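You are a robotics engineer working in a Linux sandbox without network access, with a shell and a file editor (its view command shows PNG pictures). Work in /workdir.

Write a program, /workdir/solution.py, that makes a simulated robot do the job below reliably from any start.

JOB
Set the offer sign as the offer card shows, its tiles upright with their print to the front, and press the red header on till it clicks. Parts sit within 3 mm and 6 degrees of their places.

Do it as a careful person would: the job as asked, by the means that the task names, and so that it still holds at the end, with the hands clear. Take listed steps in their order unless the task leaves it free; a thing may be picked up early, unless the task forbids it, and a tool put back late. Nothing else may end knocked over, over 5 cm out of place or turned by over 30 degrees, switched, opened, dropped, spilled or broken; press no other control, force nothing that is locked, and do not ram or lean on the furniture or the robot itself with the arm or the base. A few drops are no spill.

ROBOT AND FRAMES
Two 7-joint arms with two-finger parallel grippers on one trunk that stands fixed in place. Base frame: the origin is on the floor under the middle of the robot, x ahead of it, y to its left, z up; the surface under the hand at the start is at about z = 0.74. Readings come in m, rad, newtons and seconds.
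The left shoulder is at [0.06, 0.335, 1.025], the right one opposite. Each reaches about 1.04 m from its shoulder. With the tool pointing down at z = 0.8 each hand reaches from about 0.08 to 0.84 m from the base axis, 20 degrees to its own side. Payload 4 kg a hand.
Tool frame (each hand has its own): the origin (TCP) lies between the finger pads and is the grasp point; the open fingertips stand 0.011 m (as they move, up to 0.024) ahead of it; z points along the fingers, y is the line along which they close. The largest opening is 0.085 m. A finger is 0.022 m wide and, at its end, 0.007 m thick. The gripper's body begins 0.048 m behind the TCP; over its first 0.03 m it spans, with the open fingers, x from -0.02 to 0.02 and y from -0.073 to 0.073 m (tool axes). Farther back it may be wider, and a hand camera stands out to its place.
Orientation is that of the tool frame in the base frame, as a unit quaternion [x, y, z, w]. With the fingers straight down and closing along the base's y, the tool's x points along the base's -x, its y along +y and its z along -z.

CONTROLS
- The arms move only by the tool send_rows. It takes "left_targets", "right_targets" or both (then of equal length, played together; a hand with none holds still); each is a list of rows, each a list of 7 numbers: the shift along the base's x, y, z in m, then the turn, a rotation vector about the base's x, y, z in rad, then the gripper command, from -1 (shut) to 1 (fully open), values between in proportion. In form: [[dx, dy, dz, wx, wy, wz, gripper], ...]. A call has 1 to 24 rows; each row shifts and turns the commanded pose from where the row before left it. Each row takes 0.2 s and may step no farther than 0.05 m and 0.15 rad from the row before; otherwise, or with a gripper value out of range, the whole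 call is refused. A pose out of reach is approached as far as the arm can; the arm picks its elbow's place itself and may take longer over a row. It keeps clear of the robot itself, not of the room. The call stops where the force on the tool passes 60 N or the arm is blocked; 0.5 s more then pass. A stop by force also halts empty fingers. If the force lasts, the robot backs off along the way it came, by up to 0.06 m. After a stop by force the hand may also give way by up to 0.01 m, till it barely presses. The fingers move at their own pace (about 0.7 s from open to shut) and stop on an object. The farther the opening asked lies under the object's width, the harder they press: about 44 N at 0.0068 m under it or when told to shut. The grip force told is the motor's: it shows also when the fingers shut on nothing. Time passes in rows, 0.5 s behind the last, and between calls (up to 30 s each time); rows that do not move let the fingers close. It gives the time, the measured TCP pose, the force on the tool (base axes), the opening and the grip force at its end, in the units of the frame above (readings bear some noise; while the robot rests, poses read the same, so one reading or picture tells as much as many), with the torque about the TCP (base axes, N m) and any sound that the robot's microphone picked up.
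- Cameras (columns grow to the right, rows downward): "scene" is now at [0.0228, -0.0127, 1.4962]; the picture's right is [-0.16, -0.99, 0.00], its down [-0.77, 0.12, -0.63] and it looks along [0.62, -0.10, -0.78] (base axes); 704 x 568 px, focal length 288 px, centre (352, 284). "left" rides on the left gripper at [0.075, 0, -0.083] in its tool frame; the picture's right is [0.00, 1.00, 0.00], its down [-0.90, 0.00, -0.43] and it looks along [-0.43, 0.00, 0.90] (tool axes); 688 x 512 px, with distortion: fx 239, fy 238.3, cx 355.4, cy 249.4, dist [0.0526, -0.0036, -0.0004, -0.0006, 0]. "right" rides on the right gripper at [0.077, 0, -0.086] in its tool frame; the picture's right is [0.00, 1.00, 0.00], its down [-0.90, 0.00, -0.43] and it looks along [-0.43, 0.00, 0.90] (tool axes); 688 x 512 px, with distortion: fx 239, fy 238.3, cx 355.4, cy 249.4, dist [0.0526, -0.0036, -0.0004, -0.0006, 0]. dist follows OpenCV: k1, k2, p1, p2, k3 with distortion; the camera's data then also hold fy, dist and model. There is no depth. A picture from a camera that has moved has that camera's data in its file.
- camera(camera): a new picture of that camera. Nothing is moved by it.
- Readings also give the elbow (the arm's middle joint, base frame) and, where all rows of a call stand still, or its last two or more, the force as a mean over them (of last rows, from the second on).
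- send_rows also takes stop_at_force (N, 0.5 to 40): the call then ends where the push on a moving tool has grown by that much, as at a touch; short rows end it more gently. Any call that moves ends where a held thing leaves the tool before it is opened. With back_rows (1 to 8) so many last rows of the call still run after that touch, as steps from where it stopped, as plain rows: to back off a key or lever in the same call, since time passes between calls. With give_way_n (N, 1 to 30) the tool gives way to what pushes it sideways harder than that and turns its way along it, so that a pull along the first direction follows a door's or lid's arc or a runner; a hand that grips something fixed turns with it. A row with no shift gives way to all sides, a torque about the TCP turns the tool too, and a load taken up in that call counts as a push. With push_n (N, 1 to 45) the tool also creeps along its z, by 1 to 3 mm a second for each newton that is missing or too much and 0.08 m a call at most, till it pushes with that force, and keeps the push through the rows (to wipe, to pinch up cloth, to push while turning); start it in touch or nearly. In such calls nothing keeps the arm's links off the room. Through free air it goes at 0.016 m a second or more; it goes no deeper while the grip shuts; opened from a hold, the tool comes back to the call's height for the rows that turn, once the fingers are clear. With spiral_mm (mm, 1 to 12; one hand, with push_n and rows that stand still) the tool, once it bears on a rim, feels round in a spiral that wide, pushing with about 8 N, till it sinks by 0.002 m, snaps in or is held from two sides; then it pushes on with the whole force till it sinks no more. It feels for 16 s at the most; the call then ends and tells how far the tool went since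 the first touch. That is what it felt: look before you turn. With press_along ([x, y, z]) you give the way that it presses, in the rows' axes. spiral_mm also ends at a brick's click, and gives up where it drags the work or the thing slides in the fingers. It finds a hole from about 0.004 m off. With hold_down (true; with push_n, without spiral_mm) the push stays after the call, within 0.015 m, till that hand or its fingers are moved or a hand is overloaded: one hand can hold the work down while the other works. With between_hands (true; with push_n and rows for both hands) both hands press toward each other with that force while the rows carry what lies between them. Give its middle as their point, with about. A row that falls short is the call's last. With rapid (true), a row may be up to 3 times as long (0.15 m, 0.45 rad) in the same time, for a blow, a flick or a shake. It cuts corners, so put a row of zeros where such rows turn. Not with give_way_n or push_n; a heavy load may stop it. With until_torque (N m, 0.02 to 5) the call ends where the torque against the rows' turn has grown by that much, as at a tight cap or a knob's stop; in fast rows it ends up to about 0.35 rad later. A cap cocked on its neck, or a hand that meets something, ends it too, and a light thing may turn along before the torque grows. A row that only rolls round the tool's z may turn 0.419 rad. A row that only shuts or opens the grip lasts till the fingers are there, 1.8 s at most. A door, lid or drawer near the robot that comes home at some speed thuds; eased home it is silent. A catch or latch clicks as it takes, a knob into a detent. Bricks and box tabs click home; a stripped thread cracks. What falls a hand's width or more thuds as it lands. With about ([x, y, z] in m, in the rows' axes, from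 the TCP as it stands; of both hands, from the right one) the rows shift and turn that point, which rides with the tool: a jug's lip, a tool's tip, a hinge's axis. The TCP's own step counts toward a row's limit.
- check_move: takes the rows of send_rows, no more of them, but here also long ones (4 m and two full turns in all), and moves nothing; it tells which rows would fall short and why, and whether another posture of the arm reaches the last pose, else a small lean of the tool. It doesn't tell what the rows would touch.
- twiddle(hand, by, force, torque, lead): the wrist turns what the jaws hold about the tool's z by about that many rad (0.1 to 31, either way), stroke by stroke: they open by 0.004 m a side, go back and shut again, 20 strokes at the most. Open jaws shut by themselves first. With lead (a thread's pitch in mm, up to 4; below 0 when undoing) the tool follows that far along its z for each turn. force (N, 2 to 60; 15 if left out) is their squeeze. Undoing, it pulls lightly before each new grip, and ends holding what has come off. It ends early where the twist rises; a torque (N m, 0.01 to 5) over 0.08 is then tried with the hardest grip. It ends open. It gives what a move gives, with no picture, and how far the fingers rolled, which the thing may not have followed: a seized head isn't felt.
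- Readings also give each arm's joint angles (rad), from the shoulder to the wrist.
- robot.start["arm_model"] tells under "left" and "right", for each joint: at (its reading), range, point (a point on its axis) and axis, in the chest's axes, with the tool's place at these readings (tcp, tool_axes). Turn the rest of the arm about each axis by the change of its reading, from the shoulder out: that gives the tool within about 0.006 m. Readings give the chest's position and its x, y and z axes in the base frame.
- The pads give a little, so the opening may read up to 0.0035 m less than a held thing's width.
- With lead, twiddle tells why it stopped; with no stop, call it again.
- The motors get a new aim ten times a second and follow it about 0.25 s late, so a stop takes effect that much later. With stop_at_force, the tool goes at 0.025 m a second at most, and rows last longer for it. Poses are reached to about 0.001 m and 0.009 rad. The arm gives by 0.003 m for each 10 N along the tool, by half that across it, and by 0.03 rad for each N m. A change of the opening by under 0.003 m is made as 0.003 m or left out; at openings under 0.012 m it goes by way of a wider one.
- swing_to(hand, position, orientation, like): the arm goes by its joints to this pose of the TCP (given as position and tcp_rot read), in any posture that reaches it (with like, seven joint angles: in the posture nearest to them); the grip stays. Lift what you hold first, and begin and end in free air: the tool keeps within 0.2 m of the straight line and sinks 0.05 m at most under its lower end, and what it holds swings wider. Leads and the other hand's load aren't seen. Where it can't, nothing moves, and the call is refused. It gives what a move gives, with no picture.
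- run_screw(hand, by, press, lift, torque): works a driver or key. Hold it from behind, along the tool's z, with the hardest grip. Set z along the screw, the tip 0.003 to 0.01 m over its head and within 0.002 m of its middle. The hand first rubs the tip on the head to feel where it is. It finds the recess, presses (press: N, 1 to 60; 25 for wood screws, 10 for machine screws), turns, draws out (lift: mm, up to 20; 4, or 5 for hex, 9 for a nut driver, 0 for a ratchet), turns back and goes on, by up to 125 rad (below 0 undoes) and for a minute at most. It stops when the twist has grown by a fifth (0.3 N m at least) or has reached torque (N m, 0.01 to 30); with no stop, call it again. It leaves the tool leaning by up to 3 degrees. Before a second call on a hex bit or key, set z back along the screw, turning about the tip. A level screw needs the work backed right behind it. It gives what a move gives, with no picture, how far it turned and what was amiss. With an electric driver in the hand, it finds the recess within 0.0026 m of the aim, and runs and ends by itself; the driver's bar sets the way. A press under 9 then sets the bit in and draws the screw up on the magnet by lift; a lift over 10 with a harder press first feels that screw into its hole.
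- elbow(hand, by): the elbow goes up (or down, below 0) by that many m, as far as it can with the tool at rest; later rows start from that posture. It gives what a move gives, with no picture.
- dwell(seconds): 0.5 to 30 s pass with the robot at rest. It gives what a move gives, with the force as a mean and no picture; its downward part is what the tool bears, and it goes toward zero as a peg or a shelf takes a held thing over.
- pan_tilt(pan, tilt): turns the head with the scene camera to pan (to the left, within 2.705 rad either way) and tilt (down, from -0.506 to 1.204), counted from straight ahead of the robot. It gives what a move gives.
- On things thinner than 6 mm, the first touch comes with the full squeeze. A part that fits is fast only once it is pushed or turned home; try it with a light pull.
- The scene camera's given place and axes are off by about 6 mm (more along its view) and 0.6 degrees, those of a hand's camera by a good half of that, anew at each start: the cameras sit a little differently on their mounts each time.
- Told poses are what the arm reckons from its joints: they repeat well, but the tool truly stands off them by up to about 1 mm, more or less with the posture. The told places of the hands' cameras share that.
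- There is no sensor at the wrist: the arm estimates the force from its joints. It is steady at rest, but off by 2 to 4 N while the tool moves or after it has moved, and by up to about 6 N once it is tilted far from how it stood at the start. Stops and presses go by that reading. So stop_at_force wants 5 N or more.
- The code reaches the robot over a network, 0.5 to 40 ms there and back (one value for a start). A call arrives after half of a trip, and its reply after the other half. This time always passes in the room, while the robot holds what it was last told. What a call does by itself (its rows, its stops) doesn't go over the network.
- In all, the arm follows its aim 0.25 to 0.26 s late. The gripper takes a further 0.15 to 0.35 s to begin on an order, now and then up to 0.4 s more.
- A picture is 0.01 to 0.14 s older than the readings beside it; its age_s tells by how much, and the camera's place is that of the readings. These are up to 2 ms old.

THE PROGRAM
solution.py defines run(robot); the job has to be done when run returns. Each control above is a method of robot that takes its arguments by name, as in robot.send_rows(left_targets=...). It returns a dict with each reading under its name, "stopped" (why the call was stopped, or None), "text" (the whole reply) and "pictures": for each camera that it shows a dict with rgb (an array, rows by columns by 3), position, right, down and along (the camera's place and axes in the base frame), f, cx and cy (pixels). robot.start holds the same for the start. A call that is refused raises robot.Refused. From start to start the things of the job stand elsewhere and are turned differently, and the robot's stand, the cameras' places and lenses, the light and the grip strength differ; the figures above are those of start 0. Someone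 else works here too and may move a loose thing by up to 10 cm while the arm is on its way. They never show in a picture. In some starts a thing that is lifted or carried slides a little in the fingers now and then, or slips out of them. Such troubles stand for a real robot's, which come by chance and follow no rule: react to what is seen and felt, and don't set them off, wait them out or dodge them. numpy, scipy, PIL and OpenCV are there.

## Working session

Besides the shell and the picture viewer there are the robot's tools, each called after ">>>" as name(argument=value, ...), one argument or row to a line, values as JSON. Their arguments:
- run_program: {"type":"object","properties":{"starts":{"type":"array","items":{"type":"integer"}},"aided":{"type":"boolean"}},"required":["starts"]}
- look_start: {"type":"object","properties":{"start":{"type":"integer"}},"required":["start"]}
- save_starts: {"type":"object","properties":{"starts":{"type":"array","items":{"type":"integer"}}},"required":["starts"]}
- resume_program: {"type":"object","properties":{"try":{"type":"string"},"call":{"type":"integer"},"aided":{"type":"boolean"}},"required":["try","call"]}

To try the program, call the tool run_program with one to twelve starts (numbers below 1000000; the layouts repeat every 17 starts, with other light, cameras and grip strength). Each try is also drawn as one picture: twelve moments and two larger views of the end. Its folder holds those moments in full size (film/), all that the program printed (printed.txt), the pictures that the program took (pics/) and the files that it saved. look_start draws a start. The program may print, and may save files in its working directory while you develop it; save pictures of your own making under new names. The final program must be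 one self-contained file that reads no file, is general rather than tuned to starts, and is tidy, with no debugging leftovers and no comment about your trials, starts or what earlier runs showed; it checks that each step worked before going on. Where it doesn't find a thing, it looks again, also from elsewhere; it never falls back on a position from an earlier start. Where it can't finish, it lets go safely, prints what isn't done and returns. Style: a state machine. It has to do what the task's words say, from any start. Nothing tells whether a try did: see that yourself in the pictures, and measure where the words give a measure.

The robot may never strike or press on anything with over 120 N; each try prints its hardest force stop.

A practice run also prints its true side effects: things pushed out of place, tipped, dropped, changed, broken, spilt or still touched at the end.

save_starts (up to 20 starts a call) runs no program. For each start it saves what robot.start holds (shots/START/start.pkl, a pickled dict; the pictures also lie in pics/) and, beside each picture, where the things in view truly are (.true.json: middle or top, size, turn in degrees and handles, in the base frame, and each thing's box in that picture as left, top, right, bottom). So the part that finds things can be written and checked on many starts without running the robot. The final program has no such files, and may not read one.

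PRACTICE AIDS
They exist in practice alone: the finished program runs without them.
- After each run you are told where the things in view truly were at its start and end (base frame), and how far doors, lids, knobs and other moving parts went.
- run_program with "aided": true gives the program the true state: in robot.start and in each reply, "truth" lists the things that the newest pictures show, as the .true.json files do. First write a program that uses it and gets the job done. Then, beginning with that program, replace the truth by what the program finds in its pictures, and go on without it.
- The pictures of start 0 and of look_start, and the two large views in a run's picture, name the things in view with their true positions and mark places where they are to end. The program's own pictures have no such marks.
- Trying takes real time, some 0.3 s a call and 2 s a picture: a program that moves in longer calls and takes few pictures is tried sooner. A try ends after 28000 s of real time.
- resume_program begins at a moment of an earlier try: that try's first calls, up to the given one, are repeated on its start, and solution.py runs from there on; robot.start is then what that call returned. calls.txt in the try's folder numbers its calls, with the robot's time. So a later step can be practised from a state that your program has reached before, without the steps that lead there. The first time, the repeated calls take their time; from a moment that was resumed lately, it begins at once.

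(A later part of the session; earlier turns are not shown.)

```bash
cd /workdir && cat src/p1.py
```

```text
"""Sets the offer sign as the offer card shows and presses the red header on.

A pose is a 4 x 4 matrix in the base frame. A thing's own x points from its front to its back, its y to the
left as one faces its front, and its z up.
"""
import collections
import contextlib
import copy
import functools
import itertools
import math

import cv2
import numpy as np
from scipy import ndimage
from scipy.optimize import linear_sum_assignment, linprog
from scipy.spatial.transform import Rotation

TABLE = 0.74
HANDS = ("left", "right")
SIDES, OTHER = {"left": 1, "right": -1}, {"left": "right", "right": "left"}
QUARTERS = np.arange(4) * math.pi / 2


# ---------------------------------------------------------------- poses

def placed(position, rotation=np.eye(3)):
    pose = np.eye(4)
    pose[:3, :3], pose[:3, 3] = rotation, position
    return pose


def shift(x=0.0, y=0.0, z=0.0):
    return placed((x, y, z))


def turn(axis, angle):
    i, j = {"x": (1, 2), "y": (2, 0), "z": (0, 1)}[axis]
    pose = np.eye(4)
    pose[i, i] = pose[j, j] = math.cos(angle)
    pose[j, i], pose[i, j] = math.sin(angle), -math.sin(angle)
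    return pose


def stepped(steps):
    """The pose or poses of (shift, rotation vector)."""
    steps = np.asarray(steps, float)
    poses = np.zeros(steps.shape[:-1] + (4, 4))
    poses[..., :3, :3] = Rotation.from_rotvec(steps[..., 3:]).as_matrix()
    poses[..., :3, 3], poses[..., 3, 3] = steps[..., :3], 1
    return poses


def apply(pose, points):
    return points @ np.swapaxes(pose[..., :3, :3], -1, -2) + pose[..., None, :3, 3]


def raised(pose, by):
    return shift(z=by) @ pose


def heading(pose):
    return math.atan2(-pose[0, 1], pose[1, 1])


def apart(one, other):
    """The distance and the angle between two poses."""
    return (np.linalg.norm(one[:3, 3] - other[:3, 3]),
            Rotation.from_matrix(one[:3, :3].T @ other[:3, :3]).magnitude())


def slid(pose, seen):
    """A pose shifted and turned on the level to where its thing is seen."""
    angle = Rotation.from_matrix(seen[:3, :3] @ pose[:3, :3].T).as_rotvec()[2]
    return placed((*seen[:2, 3], pose[2, 3]), (turn("z", angle) @ pose)[:3, :3])


def crossing(starts, through):
    """The point nearest to lines, each from a start through a point."""
    ways = unit(through - starts)
    across = np.eye(3) - 0.999 * ways[:, :, None] * ways[:, None]
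    return np.linalg.solve(across.sum(0), (across @ through[:, :, None]).sum(0)[:, 0])


def grid(*axes):
    return np.stack(np.meshgrid(*axes, indexing="ij"), -1).reshape(-1, len(axes)).astype(float)


def unit(vectors):
    return vectors / np.maximum(np.linalg.norm(vectors, axis=-1, keepdims=True), 1e-12)


def ramp(value, low, high):
    return np.clip((value - low) / (high - low), 0, 1)


inv = np.linalg.inv


# ---------------------------------------------------------------- pictures

class View:
    """A picture, its camera's pose, and how much each pixel looks like each of the job's materials."""

    def __init__(self, picture, pose):
        self.picture, self.pose = picture, pose
        self.image = picture["rgb"].astype(np.float32)
        self.free = np.pad(np.ones_like(self.image[4:-4, 4:-4, 0]), 4)
        logs = np.log(cv2.GaussianBlur(self.image, (0, 0), 0.6) + 8)
        tone = np.dstack([logs[..., 0] - logs[..., 1], logs[..., 1] - logs[..., 2], logs.mean(2)])
        spots = self.project(grid(np.arange(0.3, 0.95, 0.02), np.arange(-0.6, 0.45, 0.02), [TABLE]))
        table = self.read(tone, spots[self.sees(spots)])
        red, yellow, light = np.moveaxis(tone - np.median(table[table[:, 0] <= np.median(table[:, 0])], 0), 2, 0)
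        plain = ramp(red, 0.08, 0.2) * ramp(red, 0.8, 0.6) * ramp(light, -0.9, -0.55)
        washed_out = ramp(self.image[..., :2].min(2), 240, 253)
        self.like = {
            "dark": ramp(light, -0.1, -0.7) * ramp(red, 0.8, 0.55) * ramp(yellow, 0.6, 0.3),
            "black": ramp(light, -0.3, -1.1) * ramp(red, 0.9, 0.7),
            "red": ramp(red, 0.5, 0.85),
            "wood": plain * ramp(yellow, 0.0, 0.12),
            "white": plain * ramp(yellow, 0.14, 0.02) * ramp(light, -0.7, -0.35),
            "yellow": ramp(yellow + 0.35 * washed_out, 0.4, 0.7) * ramp(red, 1.0, 0.8),
        }
        glaring = plain * ramp(red - 0.25 * yellow, 0.34, 0.29)
        self.like["tile"] = (np.max([self.like["white"], self.like["yellow"], glaring], 0)
                             * ramp(light + 0.5 * yellow, -0.25, -0.05))

    @staticmethod
    def told(picture):
        """Where the robot says that the picture's camera is."""
        axes = np.column_stack([picture["right"], picture["down"], picture["along"]])
        return placed(picture["position"], Rotation.from_matrix(axes).as_matrix())

    @staticmethod
    def read(layer, pixels):
        """A layer's values at pixels, which come as a list or as a table."""
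        shape = pixels.shape[:-1] + layer.shape[2:]
        if not pixels.size:
            return np.zeros(shape)
        table = np.clip(pixels, -9, 9999).reshape(len(pixels), -1, 2).astype(np.float32)
        return cv2.remap(layer, table, None, cv2.INTER_LINEAR, borderMode=cv2.BORDER_REPLICATE).reshape(shape)

    def without(self, bodies):
        """The same view less the parts that bodies, each given by its corners, take up."""
        view = copy.copy(self)
        view.free = self.free.copy()
        for corners in bodies:
            hull = cv2.convexHull(np.clip(self.project(corners), -3000, 3000).astype(np.int32))
            cv2.fillConvexPoly(view.free, hull, 0)
        return view

    def whole(self):
        """The same view with no part of it left out."""
        view = copy.copy(self)
        view.free = np.pad(np.ones_like(self.free)[4:-4, 4:-4], 4)
        return view

    def project(self, points):
        seen = (points - self.pose[:3, 3]) @ self.pose[:3, :3]
        depth = np.maximum(seen[..., 2], 1e-3)
        x, y = seen[..., 0] / depth, seen[..., 1] / depth
        k1, k2, p1, p2, k3 = self.picture.get("dist", [0] * 5)
        r = np.minimum(x * x + y * y, 6)
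        gain = 1 + r * (k1 + r * (k2 + r * k3))
        x, y = x * gain + 2 * p1 * x * y + p2 * (r + 2 * x * x), y * gain + p1 * (r + 2 * y * y) + 2 * p2 * x * y
        lens = self.picture
        return np.stack([lens["f"] * x + lens["cx"], lens.get("fy", lens["f"]) * y + lens["cy"]], -1)

    def rays(self, pixels):
        """The directions, in the base frame, in which pixels look."""
        lens = self.picture
        matrix = np.array([[lens["f"], 0, lens["cx"]], [0, lens.get("fy", lens["f"]), lens["cy"]], [0, 0, 1]])
        flat = cv2.undistortPoints(np.reshape(pixels, (-1, 1, 2)).astype(float), matrix,
                                   np.array(lens.get("dist", [0] * 5), float))[:, 0]
        return np.column_stack([flat, np.ones(len(flat))]) @ self.pose[:3, :3].T

    def sees(self, pixels):
        return self.read(self.free, pixels) > 0.99

    def ending(self, material, inner, outer):
        """How clearly a material ends between inner and outer pixels; "any" is whatever isn't black."""
        if material != "any":
            return self.read(self.like[material], inner) - self.read(self.like[material], outer)
        jump = np.linalg.norm(self.read(self.image, inner) - self.read(self.image, outer), axis=-1)
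        return np.sqrt(ramp(jump, 5, 120)) * ramp(self.read(self.like["black"], inner), 1.0, 0.6)

    def edges(self, pixels, normals, material, reach):
        """For each pixel, how far along its normal the material ends, and how clearly."""
        offsets = np.arange(-reach - 2, reach + 2.01, 0.25)
        lines = pixels[:, None] + offsets[:, None] * normals[:, None]
        aside = normals[:, None, ::-1] * [-1, 1]
        colour = np.mean([self.read(self.image, lines + k * aside) for k in (-1, 0, 1)], 0)
        slope = np.linalg.norm(ndimage.gaussian_filter1d(colour, 2.5, axis=1, order=1), axis=2)
        ends = ramp(self.ending(material, lines[:, :-16], lines[:, 16:]), 0.05, 0.4)
        before, here, after = slope[:, 7:-9], slope[:, 8:-8], slope[:, 9:-7]
        clear = (here >= before) * (here > after) * ramp(here, 0.3, 1.5) * ends
        offsets = offsets[8:-8]
        best = np.argmax(clear * np.sqrt(here) * np.exp(-(offsets / reach) ** 2), 1)
        pick = np.arange(len(pixels)), best
        between = (before - after)[pick] / np.minimum((before - 2 * here + after)[pick], -1e-6)
        return offsets[best] + 0.125 * np.clip(between, -1, 1), clear[pick]


# ---------------------------------------------------------------- shapes, and fitting them to pictures

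class Outline:
    """Edges that stand out against the background from wherever they are seen, the material to their right."""

    def __init__(self, edges):
        self.edges = np.array(edges, float)

    def samples(self, view, pose):
        """Points along the outline and the way it runs there, in the shape's own axes."""
        ends = view.project(apply(pose, self.edges.reshape(-1, 3))).reshape(-1, 2, 2)
        counts = np.clip(np.linalg.norm(ends[:, 1] - ends[:, 0], axis=1) / 3, 0, 40).astype(int)
        shares = np.concatenate([(np.arange(count) + 1) / (count + 1) for count in counts])
        first, last = np.repeat(self.edges, counts, 0).transpose(1, 0, 2)
        return first + shares[:, None] * (last - first), unit(last - first)


class Solid(Outline):
    """Boxes, each given by its spans along x, y and z."""

    def __init__(self, *boxes):
        self.boxes = np.sort(np.array(boxes, float), 2)
        self.corners = np.array([grid(*box) for box in self.boxes])
        pairs = [(a, a + bit) for a in range(8) for bit in (1, 2, 4) if not a & bit]
        super().__init__(self.corners[:, pairs].reshape(-1, 2, 3))
        self.points = np.linspace(self.edges[:, 0], self.edges[:, 1], 9).reshape(-1, 3)
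        self.size = np.ptp(self.points, axis=0)

    def distance(self, points):
        """About how far the nearest of some points is from the boxes; below 0 if it is inside."""
        points = points[:, None]
        return np.maximum(self.boxes[..., 0] - points, points - self.boxes[..., 1]).max(2).min()

    def pierced(self, eye, points):
        way = (points - eye)[:, None, :, None] + 1e-12
        depths = (self.boxes - eye[:, None]) / way
        return (depths.min(3).max(2) < depths.max(3).min(2)).any(1)

    def samples(self, view, pose):
        points, along = super().samples(view, pose)
        eye = (inv(pose) @ view.pose)[:3, 3]
        aside = 5e-5 * unit(np.cross(along, points - eye))
        left, right = self.pierced(eye, points + aside), self.pierced(eye, points - aside)
        return points[left != right], np.where(left[:, None], -along, along)[left != right]


class Block(Solid):
    """One box about the origin. Beside its outline, the edges between its seen faces count, and marks on its front."""

    def __init__(self, box, *marks):
        super().__init__(box)
        self.marks = [Outline([mark]) for mark in marks]

    def samples(self, view, pose):
        points, along = Outline.samples(self, view, pose)
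        eye = (inv(pose) @ view.pose)[:3, 3]
        inner = (np.isclose(np.abs(points), self.size / 2) & (points * (eye - points) > 0)).sum(1) == 2
        parts = [super().samples(view, pose), (points[inner], along[inner])]
        parts += [mark.samples(view, pose) for mark in self.marks if facing(view, pose) > 0.25]
        return [np.vstack(part) for part in zip(*parts)]


def facing(view, pose):
    """How squarely a picture shows a thing's front, from 1 down to -1 for its back."""
    return -unit((inv(pose) @ view.pose)[:3, 3])[0]


def traced(view, shape, pose):
    """The seen part of a shape's outline: its points, their pixels and the outward normals there."""
    points, along = shape.samples(view, pose)
    pixels = view.project(apply(pose, points))
    normals = unit(view.project(apply(pose, points + 1e-4 * along)) - pixels)[:, ::-1] * [1, -1]
    seen = view.sees(pixels)
    return points[seen], pixels[seen], normals[seen]


def probes(view, shape, pose, margin):
    """Pairs of points that lie so many pixels inside and outside a shape's outline."""
    points, along = shape.samples(view, pose)
    sight = points - (inv(pose) @ view.pose)[:3, 3]
    aside = unit(np.cross(along, sight)) * np.linalg.norm(sight, axis=1, keepdims=True) * margin / view.picture["f"]
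    return np.array([points - aside, points + aside])[:, ::max(1, len(points) // 70)]


def contrast(view, material, pairs, poses):
    """For each pose, how much more the inner probes look like the material than the outer ones."""
    scores = []
    for some in np.array_split(poses, 1 + len(poses) // 2000):
        inner, outer = (view.project(apply(some, points)) for points in pairs)
        seen = view.sees(inner) & view.sees(outer)
        scores.append((view.ending(material, inner, outer) * seen).sum(1) / np.maximum(seen.sum(1), 0.7 * pairs.shape[1]))
    return np.concatenate(scores)


def hunt(views, shape, material, pose, spread, margins=(6, 4, 2.5, 1.5), trials=2500):
    """The pose, within about the given spread along and about the shape's axes, at which it stands out best."""
    chance, spread = np.random.default_rng(0), np.array(spread, float)
    steps = chance.uniform(-1, 1, (trials, 6)) * spread
    best = np.zeros(6)
    for margin in margins:
        probed = [(view, probes(view, shape, pose @ stepped(best), margin)) for view in views]
        scores = [contrast(view, material, pairs, pose @ stepped(steps)) for view, pairs in probed if pairs.size]
        if not scores:
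            break
        steps = steps[np.argsort(-sum(scores))[:20]]
        best = steps[0]
        scatter = 0.5 * steps.std(0) + 0.02 * spread
        steps = np.vstack([steps, (steps + chance.normal(size=(trials // 70, 20, 6)) * scatter).reshape(-1, 6)])
        steps = np.clip(steps, -spread, spread)
    return pose @ stepped(best)


def fit(views, shape, material, pose, slack, start=None, reaches=(4, 2.5, 1.5)):
    """Moves a shape, expected within the slack of a pose, onto its outline in pictures.

    Gives the pose and the share of the outline that was found there."""
    slack, change = np.array(slack, float) + 1e-7, inv(pose) @ (pose if start is None else start)
    step = np.r_[change[:3, 3], Rotation.from_matrix(change[:3, :3]).as_rotvec()] / slack
    for reach in reaches:
        marks = []
        for view in views:
            points, pixels, normals = traced(view, shape, pose @ stepped(step * slack))
            if len(points) >= 12:
                offsets, weights = view.edges(pixels, normals, material, reach)
                marks.append((view, points, pixels + offsets[:, None] * normals, normals, weights))
        if not marks:
            return pose, 0.0
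        weights = np.concatenate([mark[4] for mark in marks])

        def misses(step):
            trial = pose @ stepped(step * slack)
            return np.concatenate([((view.project(apply(trial, points)) - found) * normals).sum(1)
                                   for view, points, found, normals, _ in marks])

        for _ in range(6):
            miss = misses(step)
            slopes = np.array([misses(step + 0.01 * axis) - miss for axis in np.eye(6)]) / 0.01
            trust = 2 * weights / (1 + (3 * miss / reach) ** 2)
            step = step - np.linalg.solve(slopes * trust @ slopes.T + np.eye(6), slopes @ (trust * miss) + step)
    return pose @ stepped(step * slack), float(np.mean((weights > 0.2) & (np.abs(misses(step)) < 1)))
```

```bash
cd /workdir && cat src/p2.py
```

```text
# ---------------------------------------------------------------- the things of the job

TILE_SIZE = np.array([0.008, 0.044, 0.046])
HEADER_SIZE = np.array([0.026, 0.220, 0.038])
HEADER_SKIRT = 0.008
FRAME_TOP, FRAME_SILL, FRAME_PITCH, PLATE = 0.1745, 0.022, 0.0511, 0.0063
ROWS, COLUMNS = 3, 4

TILE = Solid([(-0.004, 0.004), (-0.0216, 0.0216), (-0.023, 0.023)])
PLAIN_TILE = Block(*TILE.boxes)
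MARKED_TILE = Block(*TILE.boxes, [(-0.004, -0.0216, -0.019), (-0.004, 0.0216, -0.019)])
TILE_FACE = Solid([(-0.004, -0.0035), (-0.0215, 0.0215), (-0.0215, 0.0215)])
TILE_EDGE = Solid([(-0.004, 0.004), (-0.0216, 0.0216), (0.0225, 0.023)])
STANDING_TILE = Solid([(-0.004, 0.004), (-0.0216, 0.0216), (-0.0135, 0.023)])
HEADER = Solid(np.outer(HEADER_SIZE, (-0.5, 0.5)))
STAND = Solid([(-0.0995, 0.0995), (-0.0995, 0.0995), (0, 0.016)])
CARD = Solid([(-0.07, 0.15), (-0.25, 0.25), (-0.13, 0.15)])
STAND_SLOTS = [shift(x, y, 0.029) for x in (-0.085, 0, 0.085) for y in (0.07, 0, -0.07)]
FRAME = Solid(
    [(-0.0503, 0.0503), (-0.1198, 0.1198), (0, PLATE)],
    [(0.0047, 0.0089), (-0.1056, 0.1056), (0, FRAME_TOP)],
    *([(-0.0083, 0.0089), (side * 0.1012, side * 0.1056), (0, FRAME_TOP)] for side in (-1, 1)),
    *([(-0.0083, -0.0054), (side * 0.0955, side * 0.1056), (0, FRAME_TOP)] for side in (-1, 1)),
    *([(-0.0083, 0.0089), (y - 0.0018, y + 0.0018), (0, FRAME_TOP)] for y in (-FRAME_PITCH, 0, FRAME_PITCH)),
    *([(-0.0083, -0.0054), (y - 0.0072, y + 0.0072), (0, FRAME_TOP)] for y in (-FRAME_PITCH, 0, FRAME_PITCH)))


def on_table(x, y, angle=0.0):
    return shift(x, y, TABLE) @ turn("z", angle)


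def righted(pose):
    """A pose turned about its y by so many quarters that its z points up."""
    return max((pose @ turn("y", angle) for angle in QUARTERS), key=lambda turned: turned[2, 2])


def levelled(pose):
    """The nearest pose that rests squarely on a level surface."""
    return shift(*pose[:3, 3]) @ turn("z", heading(pose)) @ inv(righted(pose)) @ pose


def half_height(pose, shape):
    return np.abs(levelled(pose)[2, :3]) @ shape.size / 2


def in_own_axes(pose, spread):
    """A spread along and about two level axes and the upright one, in the axes of a thing that may lie on its side."""
    return (np.reshape(spread, (2, 3)) @ np.abs(inv(righted(pose)) @ pose)[:3, :3]).ravel()


def place_in_frame(row, column):
    """The middle of a tile in the frame's axes; row 0 is the bottom one, column 0 the left one."""
    return shift(-0.0007, ((COLUMNS - 1) / 2 - column) * FRAME_PITCH, FRAME_SILL + (row + 0.5) * TILE_SIZE[2])


def sweep(view, shape, material, middle, spread, count=1):
    """The places on the table, within a spread (x, y, turn) of a middle, where a shape stands out best."""
    spans = [np.arange(-reach, reach + step / 2, step) for reach, step in zip(spread, (0.015, 0.015, 0.13))]
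    poses = stepped(grid(spans[0] + middle[0, 3], spans[1] + middle[1, 3], [TABLE], [0], [0], spans[2] + heading(middle)))
    margin = 0.013 * view.picture["f"] / np.linalg.norm(view.pose[:3, 3] - middle[:3, 3])
    scores = contrast(view, material, probes(view, shape, middle, margin), poses)
    found = []
    while len(found) < count and scores.max() > 0.3:
        best = poses[scores.argmax()]
        found.append(hunt([view], shape, material, best, (0.02, 0.02, 0, 0, 0, 0.13), (margin, margin / 2, 1.5)))
        scores[np.linalg.norm(poses[:, :2, 3] - best[:2, 3], axis=1) < 0.19] = 0
    return found


def measure(view, shape, material, guess):
    """The exact pose of a thing that rests close to a guess, or None if the picture doesn't show it there."""
    pose, share = fit([view], shape, material, guess, in_own_axes(guess, (0.005, 0.005, 0.0015, 0.005, 0.005, 0.03)))
    return pose if share > 0.45 else None


def find_frame(view, expected):
    """The exact pose of the frame, and how well it shows; as its edges lie close together, it is sought from near and far."""
    slack, reaches = (0.003, 0.003, 0.001, 0.002, 0.0025, 0.005), (6, 4, 2.5, 1.5)
    return max((fit([view], FRAME, "dark", expected, slack, reaches=reaches[first:]) for first in range(3)), key=lambda seen: seen[1])


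def find_standing_tile(view, expected):
    """The exact pose of a tile that stands, perhaps crookedly, about where expected, or None; and how well it shows."""
    pose, share = fit([view], STANDING_TILE, "any", expected, (0.002, 0.002, 0.0005, 0.003, 0.003, 0.01), reaches=(5, 3, 2, 1.5))
    if share > 0.4:
        return pose, share
    start = hunt([view], STANDING_TILE, "any", raised(expected, 0.003), (0.002, 0.01, 0.004, 0.3, 0.1, 0.05), (4, 3, 2, 1.5))
    pose, share = fit([view], STANDING_TILE, "any", start, (0.001, 0.001, 0.001, 0.03, 0.02, 0.01), reaches=(2.5, 1.5))
    return levelled(pose) if share > 0.6 else None, 0.0


def find_held_tile(view, expected, doubted):
    """The exact pose of a tile that the viewing hand holds by its side edges and that may have slid, or None."""
    view, slack = view.whole(), (0.0015, 0.0003, 0.001, 0.004, 0.02, 0.004)
    share = fit([view], MARKED_TILE, "any", expected, slack, reaches=(3, 2, 1.5))[1]
    if doubted or share < 0.7:
        start = hunt([view], MARKED_TILE, "any", expected, (0.01, 0.001, 0.008, 0, 0.3, 0), (2, 1.5, 1.5, 1), 7000)
        pose, better = fit([view], MARKED_TILE, "any", expected, (0.005, 0.0003, 0.002, 0.004, 0.1, 0.004), start, (2, 1.5))
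        if better > max(0.7, share + (0.05 if doubted else 0.18)):
            return pose
    pose, share = fit([view], TILE, "any", expected, slack, reaches=(3, 2, 1.5))
    return pose if share > 0.5 else None


def find_held(view, shape, material, tool, held):
    """The exact pose of a thing that a tool holds about as known, though it may have slid and turned; or None."""
    across = np.abs(held[1, :3])
    slack, spread = np.r_[0.005 - 0.0035 * across, 0.01 + 0.07 * across], np.r_[0.015 - 0.014 * across, 0.4 * across]
    pose, share = fit([view], shape, material, tool @ held, slack, reaches=(8, 4, 2.5, 1.5))
    if share < 0.7:
        fits = (pose, share), fit([view], shape, material, hunt([view], shape, material, tool @ held, spread), slack)
        pose, share = max(fits, key=lambda found: found[1])
    return pose if share > 0.45 else None


def tile_guesses(views, spots, colour, settle):
    """Rough poses, flat, on edge and leaning, of a tile that pictures show at spots; its faces and edges aren't told apart."""
    for view, spot in zip(views[:2], spots):
        face = hunt([view], TILE_FACE, "tile", spot, (0, 0.012, 0.012, 0.8, 0, 0), (4, 3, 2, 2))
        yield hunt(views, TILE, "tile", settle(TILE, face), (0, 0.006, 0.006, 0.1, 0, 0), (2, 2, 1.5), 700)
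    middle = crossing(np.array([view.pose[:3, 3] for view in views]), np.array(spots)[:, :3, 3])
    yield hunt(views, TILE_EDGE, colour, shift(*middle[:2], TABLE + 0.03), (0.02, 0.02, 0.01, 0, 0, 1.6), (3, 2.5, 2, 1.5), 5000)
    angles = np.radians(grid(range(0, 360, 15), range(0, 91, 10), range(-45, 45, 15)))
    poses = np.array([placed(middle, axes) for axes in Rotation.from_euler("ZYX", angles).as_matrix()])
    rim = np.array([(0, y, z) for y, z in grid(range(-2, 3), range(-2, 3)) / 2 if max(abs(y), abs(z)) == 1])
    scores = sum(contrast(view, "tile", np.array([0.016 * rim, 0.03 * rim]), poses) for view in views)
    for pose in poses[np.argsort(-scores)[:40:10]]:
        yield hunt(views, TILE, "tile", pose, (0.01, 0.01, 0.01, 0.4, 0.4, 0.4), (4, 3, 2, 2), 1500)


def orient_tile(views, pose):
    """Tells a tile's front and bottom by the print and the red line; gives the shape to look for, and its pose.

    Where no red line is seen, the face that shows best is taken for the back unless it has a print."""
    zs, lines = np.arange(-0.032, -0.0095, 0.001), [(0.12, None)]
    band = upright_sheet(-TILE_SIZE[0] / 2, np.linspace(-0.015, 0.015, 11), zs)
    for view in views:
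        face = pose if facing(view, pose) > 0 else pose @ turn("z", math.pi)
        if facing(view, face) > 0.3 and read_tile(view, face).inked:
            for turned in (face @ turn("x", angle) for angle in QUARTERS):
                colours = view.read(view.image, view.project(apply(turned, band))) + 8
                red = np.median(np.log(colours[..., 0] / colours[..., 1]), 1)
                ridge = red[4:-4] - np.maximum(red[:-8], red[8:])
                lines.append((ridge.max(), turned @ shift(z=(zs[4 + ridge.argmax()] + 0.021) / 2)))
    marked = max(lines, key=lambda line: line[0])[1]
    if marked is not None:
        return MARKED_TILE, marked
    view = max(views, key=lambda view: abs(facing(view, pose)))
    face = pose if facing(view, pose) > 0 else pose @ turn("z", math.pi)
    return PLAIN_TILE, face if read_tile(view, face).inked else face @ turn("z", math.pi)


def measure_loose_tile(views, spots, colour, settle):
    """The shape and the exact pose of a tile that rests in any way where pictures show it, and how well it shows."""
    found = []
    for guess in tile_guesses(views, spots, colour, settle):
        shape, guess = orient_tile(views, guess)
        guess = hunt(views, shape, "any", guess, (0.004, 0.004, 0.004, 0.15, 0.15, 0.15), (2, 1.5, 1), 1500)
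        pose, share = fit(views, shape, "any", guess, (0.003, 0.002, 0.002, 0.1, 0.1, 0.1), reaches=(2.5, 1.5))
        if apart(pose, settle(TILE, pose))[1] < 0.35:
            flat, good = fit(views, shape, "any", settle(TILE, pose), (0.001, 0.002, 0.002, 0.04, 0.005, 0.005), reaches=(3, 2, 1.5))
            if good > share - 0.2:
                pose, share = settle(TILE, flat), max(good, share)
        found.append((shape, pose, share))
    return max(found, key=lambda seen: seen[2])


def colour_share(view, pose, colour):
    """How much of a tile's upper side, which is lit best, has a colour, as far as a picture shows it."""
    up, spans = np.abs(pose[2, :3]).argmax(), list(np.outer((0.002, 0.018, 0.018), np.linspace(-1, 1, 9)))
    spans[up] = [np.sign(pose[2, up]) * TILE_SIZE[up] / 2]
    pixels = view.project(apply(pose, grid(*spans)))
    seen = view.sees(pixels)
    return view.read(view.like[colour], pixels) @ seen / max(1, seen.sum())


def shows_tile(view, pose, colour):
    """Whether the face of a tile of a colour is to be seen at a pose."""
    face = grid([-TILE_SIZE[0] / 2], np.linspace(-0.013, 0.013, 9), np.linspace(-0.016, 0.016, 9))
    return view.read(view.like[colour], view.project(apply(pose, face))).mean() > 0.3


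def measure_header(view, bar, settle):
    """The exact pose of the header, standing or lying, where a red bar is seen; or None."""
    fits = []
    for roll in QUARTERS[:2]:
        guess = bar @ turn("y", roll)
        for reach in (0.015, 0.008):
            guess = hunt([view], HEADER, "red", settle(HEADER, guess), in_own_axes(guess, (reach, reach, 0, 0, 0, 4 * reach)))
        fits.append(fit([view], HEADER, "red", guess, in_own_axes(guess, (0.005, 0.005, 0.0015, 0.02, 0.02, 0.03))))
    pose, share = max(fits, key=lambda found: found[1])
    return pose if share > 0.45 else None


def orient_header(view, pose):
    """Tells the header's top from its open side by the lettering, which sits nearer the top; None if that isn't seen."""
    side = -facing(view, pose)
    ys, zs = np.arange(-0.08, 0.081, 0.002), np.arange(-0.016, 0.0161, 0.001)
    pixels = view.project(apply(pose, upright_sheet(np.sign(side) * HEADER_SIZE[0] / 2, ys, zs)))
    colours = view.read(view.image, pixels) + 8
    pale = colours[..., 1] / colours[..., 0]
    ink = np.maximum(0, pale[:, np.abs(ys) < 0.022].mean(1) - pale[:, np.abs(ys) > 0.04].mean(1) - 0.05)
    offset = ink @ zs / (ink.sum() + 1e-6)
    if abs(side) < 0.35 or ink.max() < 0.08 or abs(offset) < 0.0015 or not view.sees(pixels).all():
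        return None
    return pose if offset > 0 else pose @ turn("y", math.pi)


def patches(view, material, height, middle, reach):
    """The patches of a material as seen from above, were they at that height: (pose, length, width) of each."""
    step = 0.002
    xs, ys = (middle[axis, 3] + np.arange(-reach[axis], reach[axis], step) for axis in (0, 1))
    pixels = view.project(grid(xs, ys, [height]).reshape(len(xs), len(ys), 3))
    mask = (view.read(view.like[material], pixels) > 0.5) & view.sees(pixels)
    labels, count = ndimage.label(ndimage.binary_opening(ndimage.binary_closing(mask, iterations=2), iterations=2))
    found = []
    for label in range(1, count + 1):
        cells = np.argwhere(labels == label)
        if len(cells) > 60:
            centre, sides, angle = cv2.minAreaRect((cells * step + (xs[0], ys[0])).astype(np.float32))
            across = math.radians(angle + 90 * (sides[0] > sides[1]))
            across = (across + math.pi / 2) % math.pi - math.pi / 2
            found.append((shift(*centre, height) @ turn("z", across), max(sides), min(sides)))
    return found


def find_bars(view, middle, reach):
    """Where red bars of the header's size lie, the nearest to the middle first."""
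    bars = [pose for pose, length, width in patches(view, "red", TABLE + 0.02, middle, reach)
            if 0.19 < length < 0.28 and 0.02 < width < 0.075]
    return sorted(bars, key=lambda pose: apart(pose, middle)[0])


# ---------------------------------------------------------------- reading prints

class Print:
    """The colour of a tile's face and the ink on it, at about a pixel to the millimetre."""

    def __init__(self, pixels, colour, inside=True):
        green = pixels[..., 1] + 1
        ink = inside * (1 - green / ndimage.grey_closing(green, 13))
        self.colour, self.inked = colour, ink.max() > 0.25
        self.ink = ramp(ink, 0.2 * ink.max(), 0.85 * ink.max() + 1e-6).astype(np.float32)

    def likeness(self, other):
        """From 0 to 1: how well the two prints cover each other at the best size and shift."""
        if not (self.inked and other.inked) or self.colour != other.colour:
            return 0.0
        field, best = unit(np.pad(other.ink, 18).ravel()).reshape(np.add(other.ink.shape, 36)), 0.0
        for size, stretch in itertools.product(np.arange(0.8, 1.21, 0.05), (0.8, 0.87, 0.94, 1.0, 1.08)):
            ink = cv2.resize(self.ink, None, fx=size * stretch, fy=size)
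            best = max(best, cv2.matchTemplate(field, ink, cv2.TM_CCORR).max() / np.linalg.norm(ink))
        return float(best)


def upright_sheet(x, ys, zs):
    """Points of an upright plane, laid out as the rows and columns of a picture."""
    return grid([x], ys, zs).reshape(len(ys), len(zs), 3).transpose(1, 0, 2)


def read_tile(view, pose):
    face = upright_sheet(-TILE_SIZE[0] / 2, np.arange(0.018, -0.0181, -0.001), np.arange(0.02, -0.0141, -0.001))
    pixels = view.project(apply(pose, face))
    colours = view.read(view.image, pixels)
    colours /= np.percentile(colours, 85, axis=1, keepdims=True) / 200 + 1e-3
    return Print(colours, "yellow" if view.read(view.like["yellow"], pixels).mean() > 0.3 else "white")


def read_stand(view, stand):
    """What each slot of a stand shows, and which slots are filled. The clearest tiles tell where all are in this picture."""
    slots, offsets = [stand @ slot for slot in STAND_SLOTS], []
    for slot, colour in itertools.product(slots, ("white", "yellow")):
        start = hunt([view], STANDING_TILE, colour, slot, (0.01, 0.01, 0, 0, 0, 0.02), (3, 2, 1.5), 500)
        pose, share = fit([view], STANDING_TILE, colour, slot, (0.01, 0.01, 0.0005, 0.005, 0.005, 0.02), start, (2.5, 1.5))
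        if share > 0.4:
            offsets.append(pose[:3, 3] - slot[:3, 3])
    slots = (shift(*np.median(offsets, 0)) if offsets else shift()) @ np.array(slots)
    shares = [fit([view], STANDING_TILE, "any", slot, (0.001, 0.001, 0.0005, 0.003, 0.003, 0.01), reaches=(2, 1.5))[1]
              for slot in slots]
    return [read_tile(view, slot) for slot in slots], np.flatnonzero(np.array(shares) > 0.51)


def read_card(view, middle):
    """The prints of the sign drawn on a card that stands near a point, by (row, column), or None."""
    x, y, z = middle - view.pose[:3, 3]
    sheet = shift(*middle) @ turn("z", math.atan2(y, x)) @ turn("y", math.atan2(-z, math.hypot(x, y)))
    pixels = view.project(apply(sheet, upright_sheet(0, np.arange(0.4, -0.4, -0.001), np.arange(0.3, -0.3, -0.001))))
    colours, yellow = view.read(view.image, pixels), view.read(view.like["yellow"], pixels)
    green = colours[..., 1] * view.sees(pixels)
    for level in (0.7, 0.8, 0.6):
        labels, _ = ndimage.label(ndimage.binary_opening(green > level * ndimage.maximum_filter(green, 21), iterations=1))
        cells = []
        for label, box in enumerate(ndimage.find_objects(labels), 1):
            mask = labels[box] == label
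            if 22 < min(mask.shape) and max(mask.shape) < 100:
                hull = cv2.convexHull(np.argwhere(mask)[:, ::-1].astype(np.int32))
                inside = cv2.fillConvexPoly(np.zeros(mask.shape, np.uint8), hull, 1) > 0
                if inside.mean() > 0.55 and mask.sum() < 0.97 * inside.sum():
                    cells.append((np.argwhere(inside).mean(0)[::-1] + (box[1].start, box[0].start), box, inside))
        usual = np.median([inside.sum() for _, _, inside in cells] or [0])
        cells = [cell for cell in cells if cell[2].sum() > 0.4 * usual]
        for seed in cells if len(cells) >= ROWS * COLUMNS else ():
            near = sorted(cells, key=lambda cell: np.linalg.norm(cell[0] - seed[0]))[:ROWS * COLUMNS]
            prints = read_cells(near, colours, yellow)
            if prints:
                return prints
    return None


def read_cells(cells, colours, yellow):
    """The prints of bright cells by (row, column), or None unless they stand in the sign's rows and columns."""
    cells = sorted(cells, key=lambda cell: -cell[0][1])
    cells = [cell for row in range(ROWS)
             for cell in sorted(cells[row * COLUMNS:(row + 1) * COLUMNS], key=lambda cell: cell[0][0])]
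    places = list(itertools.product(range(ROWS), range(COLUMNS)))
    lattice, centres = np.array(places, float)[:, ::-1] * (1, -1), np.array([cell[0] for cell in cells])
    warp = cv2.findHomography(lattice, centres)[0]
    if warp is None or np.abs(cv2.perspectiveTransform(lattice[None], warp)[0] - centres).max() > 5:
        return None
    prints = {}
    for place, spot, (_, box, inside) in zip(places, lattice, cells):
        square = grid(np.linspace(-0.5, 0.5, 48), np.linspace(-0.5, 0.5, 48))[:, ::-1] + spot
        pixels = cv2.perspectiveTransform(square[None], warp).reshape(48, 48, 2)
        core = np.zeros(yellow.shape, np.float32)
        core[box] = ndimage.binary_erosion(inside, iterations=3)
        colour = "yellow" if yellow[box][inside].mean() > 0.3 else "white"
        prints[place] = Print(View.read(colours, pixels), colour, View.read(core, pixels) > 0.5)
    return prints
```

```bash
cd /workdir && cat src/p3.py
```

```text
# ---------------------------------------------------------------- the arms

FULL_GAP, FINGER_WIDTH = 0.085, 0.022
CLEAR_HEIGHT = TABLE + 0.25
UPRIGHT = turn("x", math.pi)
SHOULDERS = {"left": np.array([0.06, 0.33, 1.025]), "right": np.array([0.06, -0.33, 1.025])}
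JOINT_SIGNS = {"left": np.array([-1, 1, 1, 1, 1, 1, 1]), "right": np.array([1, 1, -1, 1, -1, 1, -1])}
JOINT_LIMITS = np.array([3.05, 2.2, 3.05, 2.53, 3.05, 2.04, 3.05])
UPPER_ARM, FOREARM, WRIST_TO_TOOL = 0.4208, 0.3144, 0.3095

# The edges of one open finger and half the palm that the hand's camera sees against the room, in tool axes.
FINGER_EDGES = np.array([
    [(12.2, -72.1, -49.2), (12.3, -73.2, -40.2)], [(7.5, -67.8, -33.8), (7.1, -63.1, -31.7)],
    [(7.5, -55.3, -22.3), (7.6, -55.2, -10.5)], [(11.0, -50.3, 7.3), (11.0, -43.9, 8.1)],
    [(9.6, -42.53, 11.15), (-3.4, -42.53, 11.6)], [(-10.95, -42.52, 4.4), (-10.8, -42.44, -28.0)],
    [(9.5, -15.4, -50.0), (9.7, -15.4, -48.5)], [(9.95, -15.2, -47.87), (10.05, -9.0, -47.92)],
    [(9.9, -8.0, -47.8), (9.8, -1.9, -49.4)]]) / 1000
GRIPPER_EDGES = np.vstack([FINGER_EDGES, FINGER_EDGES[:, ::-1] * (1, -1, 1)])


def leaning(tilt):
    """The tool pointing down and by so many degrees ahead, its camera on the far side."""
    return turn("y", -math.radians(tilt)) @ UPRIGHT


def lifted(tool):
    return raised(tool, max(0, CLEAR_HEIGHT - tool[2, 3]))


def withdrawn(tool):
    return shift(min(0, 0.56 - tool[0, 3]), 0, max(0, CLEAR_HEIGHT + 0.06 - tool[2, 3])) @ tool


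def poised(tool):
    return raised(tool @ shift(z=-0.035), 0.03)


def backed_off(hand, tool):
    return shift(y=0.08 * SIDES[hand]) @ tool @ shift(z=-0.08)


def fingertips(gap):
    """How far the fingertips stand ahead of the tool's origin at an opening."""
    return 0.024 - 0.013 * (gap / FULL_GAP) ** 3


def gripper_bulk(gap):
    """The corners, in tool axes, of the palm, the fingers and their links at an opening."""
    half, tips = gap / 2, fingertips(gap)
    parts = [grid((-0.03, 0.012), (-0.04, 0.04), (-0.09, -0.047))]
    for side in (-1, 1):
        joints = [(half, tips - 0.047), (half + 0.01, tips - 0.034), (half + 0.034, tips - 0.042), (0.078, -0.085), (0.002, -0.075)]
        parts.append(np.array([(x, side * y, z) for x in (-0.012, 0.017) for y, z in joints]))
        parts.append(grid((-0.012, 0.012), (side * (half - 0.001), side * (half + 0.014)), (tips - 0.046, tips + 0.002)))
    return parts


@functools.lru_cache
def hand_points(gap):
    """Points, in tool axes, that fill the gripper, its camera and the wrist."""
    parts = gripper_bulk(gap) + [grid((-0.062, 0.1), (-0.025, 0.025), (-0.125, -0.062)),
                                 grid((-0.045, 0.045), (-0.045, 0.045), (-0.2, -0.09))]
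    return np.array([one + share * (other - one) for part in parts for one, other in itertools.combinations(part, 2)
                     for share in np.linspace(0, 1, 6)])


def posture(hand, tools, now, middle, loaded):
    """Joint angles at the first of some tool poses from which the arm passes the others at ease, and their cost.

    The elbow is to stay up, the left arm off the wall at its side, and the hand not far beyond the middle of the work.
    The joints are to stay near where they are now, and a loaded wrist bent to the same side."""
    tools = np.reshape(tools, (-1, 4, 4))
    ways = grid(np.radians(np.arange(-48, 49, 8)), (1, -1))
    tools, (swivel, sign) = np.repeat(tools, len(ways), 0), np.tile(ways, (len(tools), 1)).T
    wrist = tools[:, :3, 3] - WRIST_TO_TOOL * tools[:, :3, 2] - SHOULDERS[hand]
    span = np.linalg.norm(wrist, axis=1)
    if span.min() < 0.26 or span.max() > 0.725:
        return None, math.inf
    side = unit(np.cross((0, 0, 1), wrist))
    outward = np.cross(unit(wrist), side).T * np.cos(swivel) + side.T * np.sin(swivel)
    along = (UPPER_ARM ** 2 - FOREARM ** 2 + span ** 2) / (2 * span)
    elbow = (along * unit(wrist).T + np.sqrt(UPPER_ARM ** 2 - along ** 2) * outward).T
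    axes, angles = Rotation.identity(), []
    for link in (elbow, wrist - elbow):
        x, y, z = axes.inv().apply(unit(link)).T
        angles += [np.arctan2(y, x), np.arccos(np.clip(z, -1, 1))]
        axes = axes * Rotation.from_euler("ZY", np.column_stack(angles[-2:]))
    rest = (axes.inv().as_matrix() @ (tools @ turn("z", math.pi))[:, :3, :3]).transpose(1, 2, 0)
    angles += [np.arctan2(sign * rest[1, 2], sign * rest[0, 2]), sign * np.arccos(np.clip(rest[2, 2], -1, 1)),
               np.arctan2(sign * rest[2, 1], -sign * rest[2, 0])]
    joints = JOINT_SIGNS[hand] * np.column_stack(angles)
    costs = (swivel ** 2 + 4 * np.maximum(0, 0.4 - np.abs(joints[:, 5])) + 0.03 * (joints[:, 4] ** 2 + joints[:, 6] ** 2)
             + 10 * np.maximum(0, np.abs(joints) - JOINT_LIMITS + 0.25).sum(1) + 40 * np.maximum(0, span - 0.68)
             + (30 * np.maximum(0, elbow[:, 1] - 0.01) if hand == "left" else 5 * np.maximum(0, -elbow[:, 1] - 0.1)))
    for y in (tools[:, 1, 3] - middle, wrist[:, 1] + SHOULDERS[hand][1] - middle):
        costs += 15 * np.maximum(0, -SIDES[hand] * y - 0.14) + 60 * np.maximum(0, y - 0.44)
    joints = joints.reshape(-1, len(ways), 7)
    jumps = np.abs(np.diff(joints, axis=0)).max(2, initial=0)
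    costs = costs.reshape(-1, len(ways)).sum(0) + (0.1 * jumps + 10 * (jumps > math.pi)).sum(0)
    costs += 0.15 * np.abs(joints[0] - now).max(1) + 2 * loaded * (joints[0, :, 5] * now[5] < 0)
    return joints[0, costs.argmin()], costs.min()


def tool_at(hand, joints):
    """The tool's pose at joint angles."""
    angles, pose = JOINT_SIGNS[hand] * joints, shift(*SHOULDERS[hand])
    for (roll, bend), length in zip(angles[:6].reshape(3, 2), (UPPER_ARM, FOREARM, WRIST_TO_TOOL)):
        pose = pose @ turn("z", roll) @ turn("y", bend) @ shift(z=length)
    return pose @ turn("z", angles[6] + math.pi)


class Hindered(Exception):
    """An arm didn't get where it was sent, or lost what it held on the way."""


class Arm:
    """One arm with its gripper and camera."""

    def __init__(self, robot, hand):
        self.robot, self.hand, self.reply = robot, hand, robot.start
        self.aim, self.opening, self.width, self.clicked, self.middle = self.tool, FULL_GAP, None, False, 0.0
        self.mount = inv(self.tool) @ View.told(robot.start["pictures"][hand])

    def __getitem__(self, reading):
        return np.array(self.reply[f"{self.hand}_{reading}"])

    @property
    def tool(self):
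        return placed(self["position"], Rotation.from_quat(self["tcp_rot"]).as_matrix())

    def posture(self, *tools):
        return posture(self.hand, tools, self["joint angles"], self.middle, self.holds())

    def effort(self, *tools):
        return self.posture(*tools)[1]

    def note(self, reply):
        self.reply = reply
        self.clicked |= any(sound in str(reply.get("heard", "")) for sound in ("click", "snap"))

    def calibrate(self, picture):
        """Finds how the camera truly sits from the open gripper's outline in a picture; tells whether it did."""
        view = View(picture, View.told(picture))
        view.pose = np.eye(4)
        outline = Outline(apply(inv(self.mount), GRIPPER_EDGES))
        seen = hunt([view], outline, "black", np.eye(4), (0.008, 0.008, 0.014, 0.004, 0.004, 0.01), (8, 5, 3, 2))
        seen, share = fit([view], outline, "black", np.eye(4), (0.0025, 0.0025, 0.005, 0.004, 0.004, 0.004), seen, (5, 3, 2, 1.5))
        if share > 0.55:
            self.mount = self.mount @ inv(seen)
        return share > 0.55

    def look(self):
        picture = self.robot.camera(camera=self.hand)["pictures"][self.hand]
        return View(picture, self.tool @ self.mount).without(apply(self.tool, part) for part in gripper_bulk(self["finger_gap"]))

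    def move(self, *goals, pace=0.04, rest=0, opening=None, **options):
        """Goes straight through poses, by so much a row; tells whether nothing stopped it."""
        self.opening = self.opening if opening is None else opening
        grip, rows = 2 * self.opening / FULL_GAP - 1, []
        for goal in goals:
            way = np.r_[goal[:3, 3] - self.aim[:3, 3], Rotation.from_matrix(goal[:3, :3] @ self.aim[:3, :3].T).as_rotvec()]
            count = max(1, math.ceil(np.linalg.norm(way[:3]) / pace), math.ceil(np.linalg.norm(way[3:]) / 0.11))
            rows += [(way / count).tolist() + [grip]] * count
            self.aim = goal
        rows += [[0.0] * 6 + [grip]] * rest
        for first in range(0, len(rows), 24):
            self.note(self.robot.send_rows(**{f"{self.hand}_targets": rows[first:first + 24]}, **options))
            if self.reply["stopped"]:
                break
        if self.reply["stopped"] or apart(self.aim, self.tool)[0] > 0.006:
            self.aim = self.tool
            return False
        return True

    def go(self, *goals, **options):
        """A move through free air, which nothing should stop."""
        if not self.move(*goals, **options):
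            raise Hindered(self.reply["stopped"] or "a pose is out of reach")

    def push(self, depth):
        """Aims lower by a depth, even if the tool can't follow."""
        row = [0, 0, -depth, 0, 0, 0, 2 * self.opening / FULL_GAP - 1]
        self.note(self.robot.send_rows(**{f"{self.hand}_targets": [row]}))
        self.aim = self.tool if self.reply["stopped"] else raised(self.aim, -depth)

    def grip(self, opening):
        self.move(opening=opening, rest=1)

    def take(self, width):
        """Shuts the fingers on a thing of a width and tells whether they have it; if not, they open again."""
        self.width = width
        self.grip(0)
        if not self.holds():
            self.release()
        return self.holds()

    def holds(self):
        return self.width is not None and abs(self["finger_gap"] - self.width) < 0.004

    def release(self, room=0.02):
        self.grip(self.width + room)
        self.width = None

    def drawn_in(self, tool):
        """A pose drawn toward the shoulder, on the level, as far as it lies out of reach."""
        x, y, z = (tool @ shift(z=-WRIST_TO_TOOL))[:3, 3] - SHOULDERS[self.hand]
        excess = max(0, 1 - math.sqrt(max(0.01, 0.722 ** 2 - z ** 2)) / math.hypot(x, y))
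        return shift(-excess * x, -excess * y) @ tool

    def halfway(self, tool, joints):
        """A pose and joint angles halfway to others, in the straight line's direction from the shoulder and not under it."""
        middle, between = (self.aim + tool) / 2, (self["joint angles"] + joints) / 2
        wanted, found = (complex(*(pose[:3, 3] - SHOULDERS[self.hand])[:2]) for pose in (middle, tool_at(self.hand, between)))
        between[0] += JOINT_SIGNS[self.hand][0] * np.angle(wanted / found)
        pose = tool_at(self.hand, between)
        return raised(pose, max(0, middle[2, 3] - pose[2, 3])), between

    def swing(self, tool, joints, splits=2):
        """Goes by the joints to a pose, in halves where the robot finds no way at one go."""
        try:
            self.note(self.robot.swing_to(hand=self.hand, position=tool[:3, 3].tolist(), like=joints.tolist(),
                                          orientation=Rotation.from_matrix(tool[:3, :3]).as_quat().tolist()))
        except self.robot.Refused:
            if not splits:
                raise Hindered("the arm finds no way") from None
            self.swing(*self.halfway(tool, joints), splits - 1)
            self.swing(tool, joints, splits - 1)
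            return
        self.aim = self.tool if self.reply["stopped"] else tool
        if self.reply["stopped"]:
            raise Hindered(self.reply["stopped"])

    def travel(self, goal, *onward):
        """Goes up, across and down to a pose, in a posture that suits the onward poses.

        As a wide swing of the joints strays from the straight line, it is made high up and near the robot."""
        up, over = self.drawn_in(lifted(self.aim)), self.drawn_in(lifted(goal))
        here, there = up, over
        joints = self.posture(there, goal, *onward)[0]
        if joints is None or np.abs(joints - self["joint angles"]).max() > 1.5:
            here, there = self.drawn_in(withdrawn(up)), self.drawn_in(withdrawn(over))
            joints = self.posture(there, goal, *onward)[0]
        if joints is None:
            raise Hindered("a pose is out of reach")
        if apart(self.aim, here)[0] > 0.005:
            self.go(up, here)
        self.swing(there, joints)
        self.go(over, goal)

    def carry(self, goal, *onward):
        """Goes up, across and down to a pose, in straight lines unless the tool has to turn far."""
        if apart(self.aim, goal)[1] > 0.75:
            self.travel(goal, *onward)
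        else:
            self.go(lifted(self.aim), lifted(goal), goal)

    def vantage(self, eye, points):
        """The handiest tool pose that has the camera at an eye point and points in view, clear of the fingers."""
        ahead, best = points.mean(0) - eye, (math.inf, None)
        for tilt, spin in itertools.product(range(0, 61, 10), range(0, 360, 45)):
            tool = turn("z", math.atan2(ahead[1], ahead[0])) @ leaning(tilt) @ turn("z", math.radians(spin))
            tool[:3, 3] = eye - (tool @ self.mount)[:3, 3]
            seen = apply(inv(tool @ self.mount), points)
            right, down = (seen[:, :2] / np.maximum(seen[:, 2:], 1e-3)).T
            hidden = max(0, np.abs(right).max() - 1.2, down.max() - 0.08, -down.min() - 0.9)
            if hidden < 0.3:
                cost = 20 * hidden + self.effort(lifted(tool), tool)
                best = min(best, (cost, tool), key=lambda choice: choice[0])
        return best[1]
```

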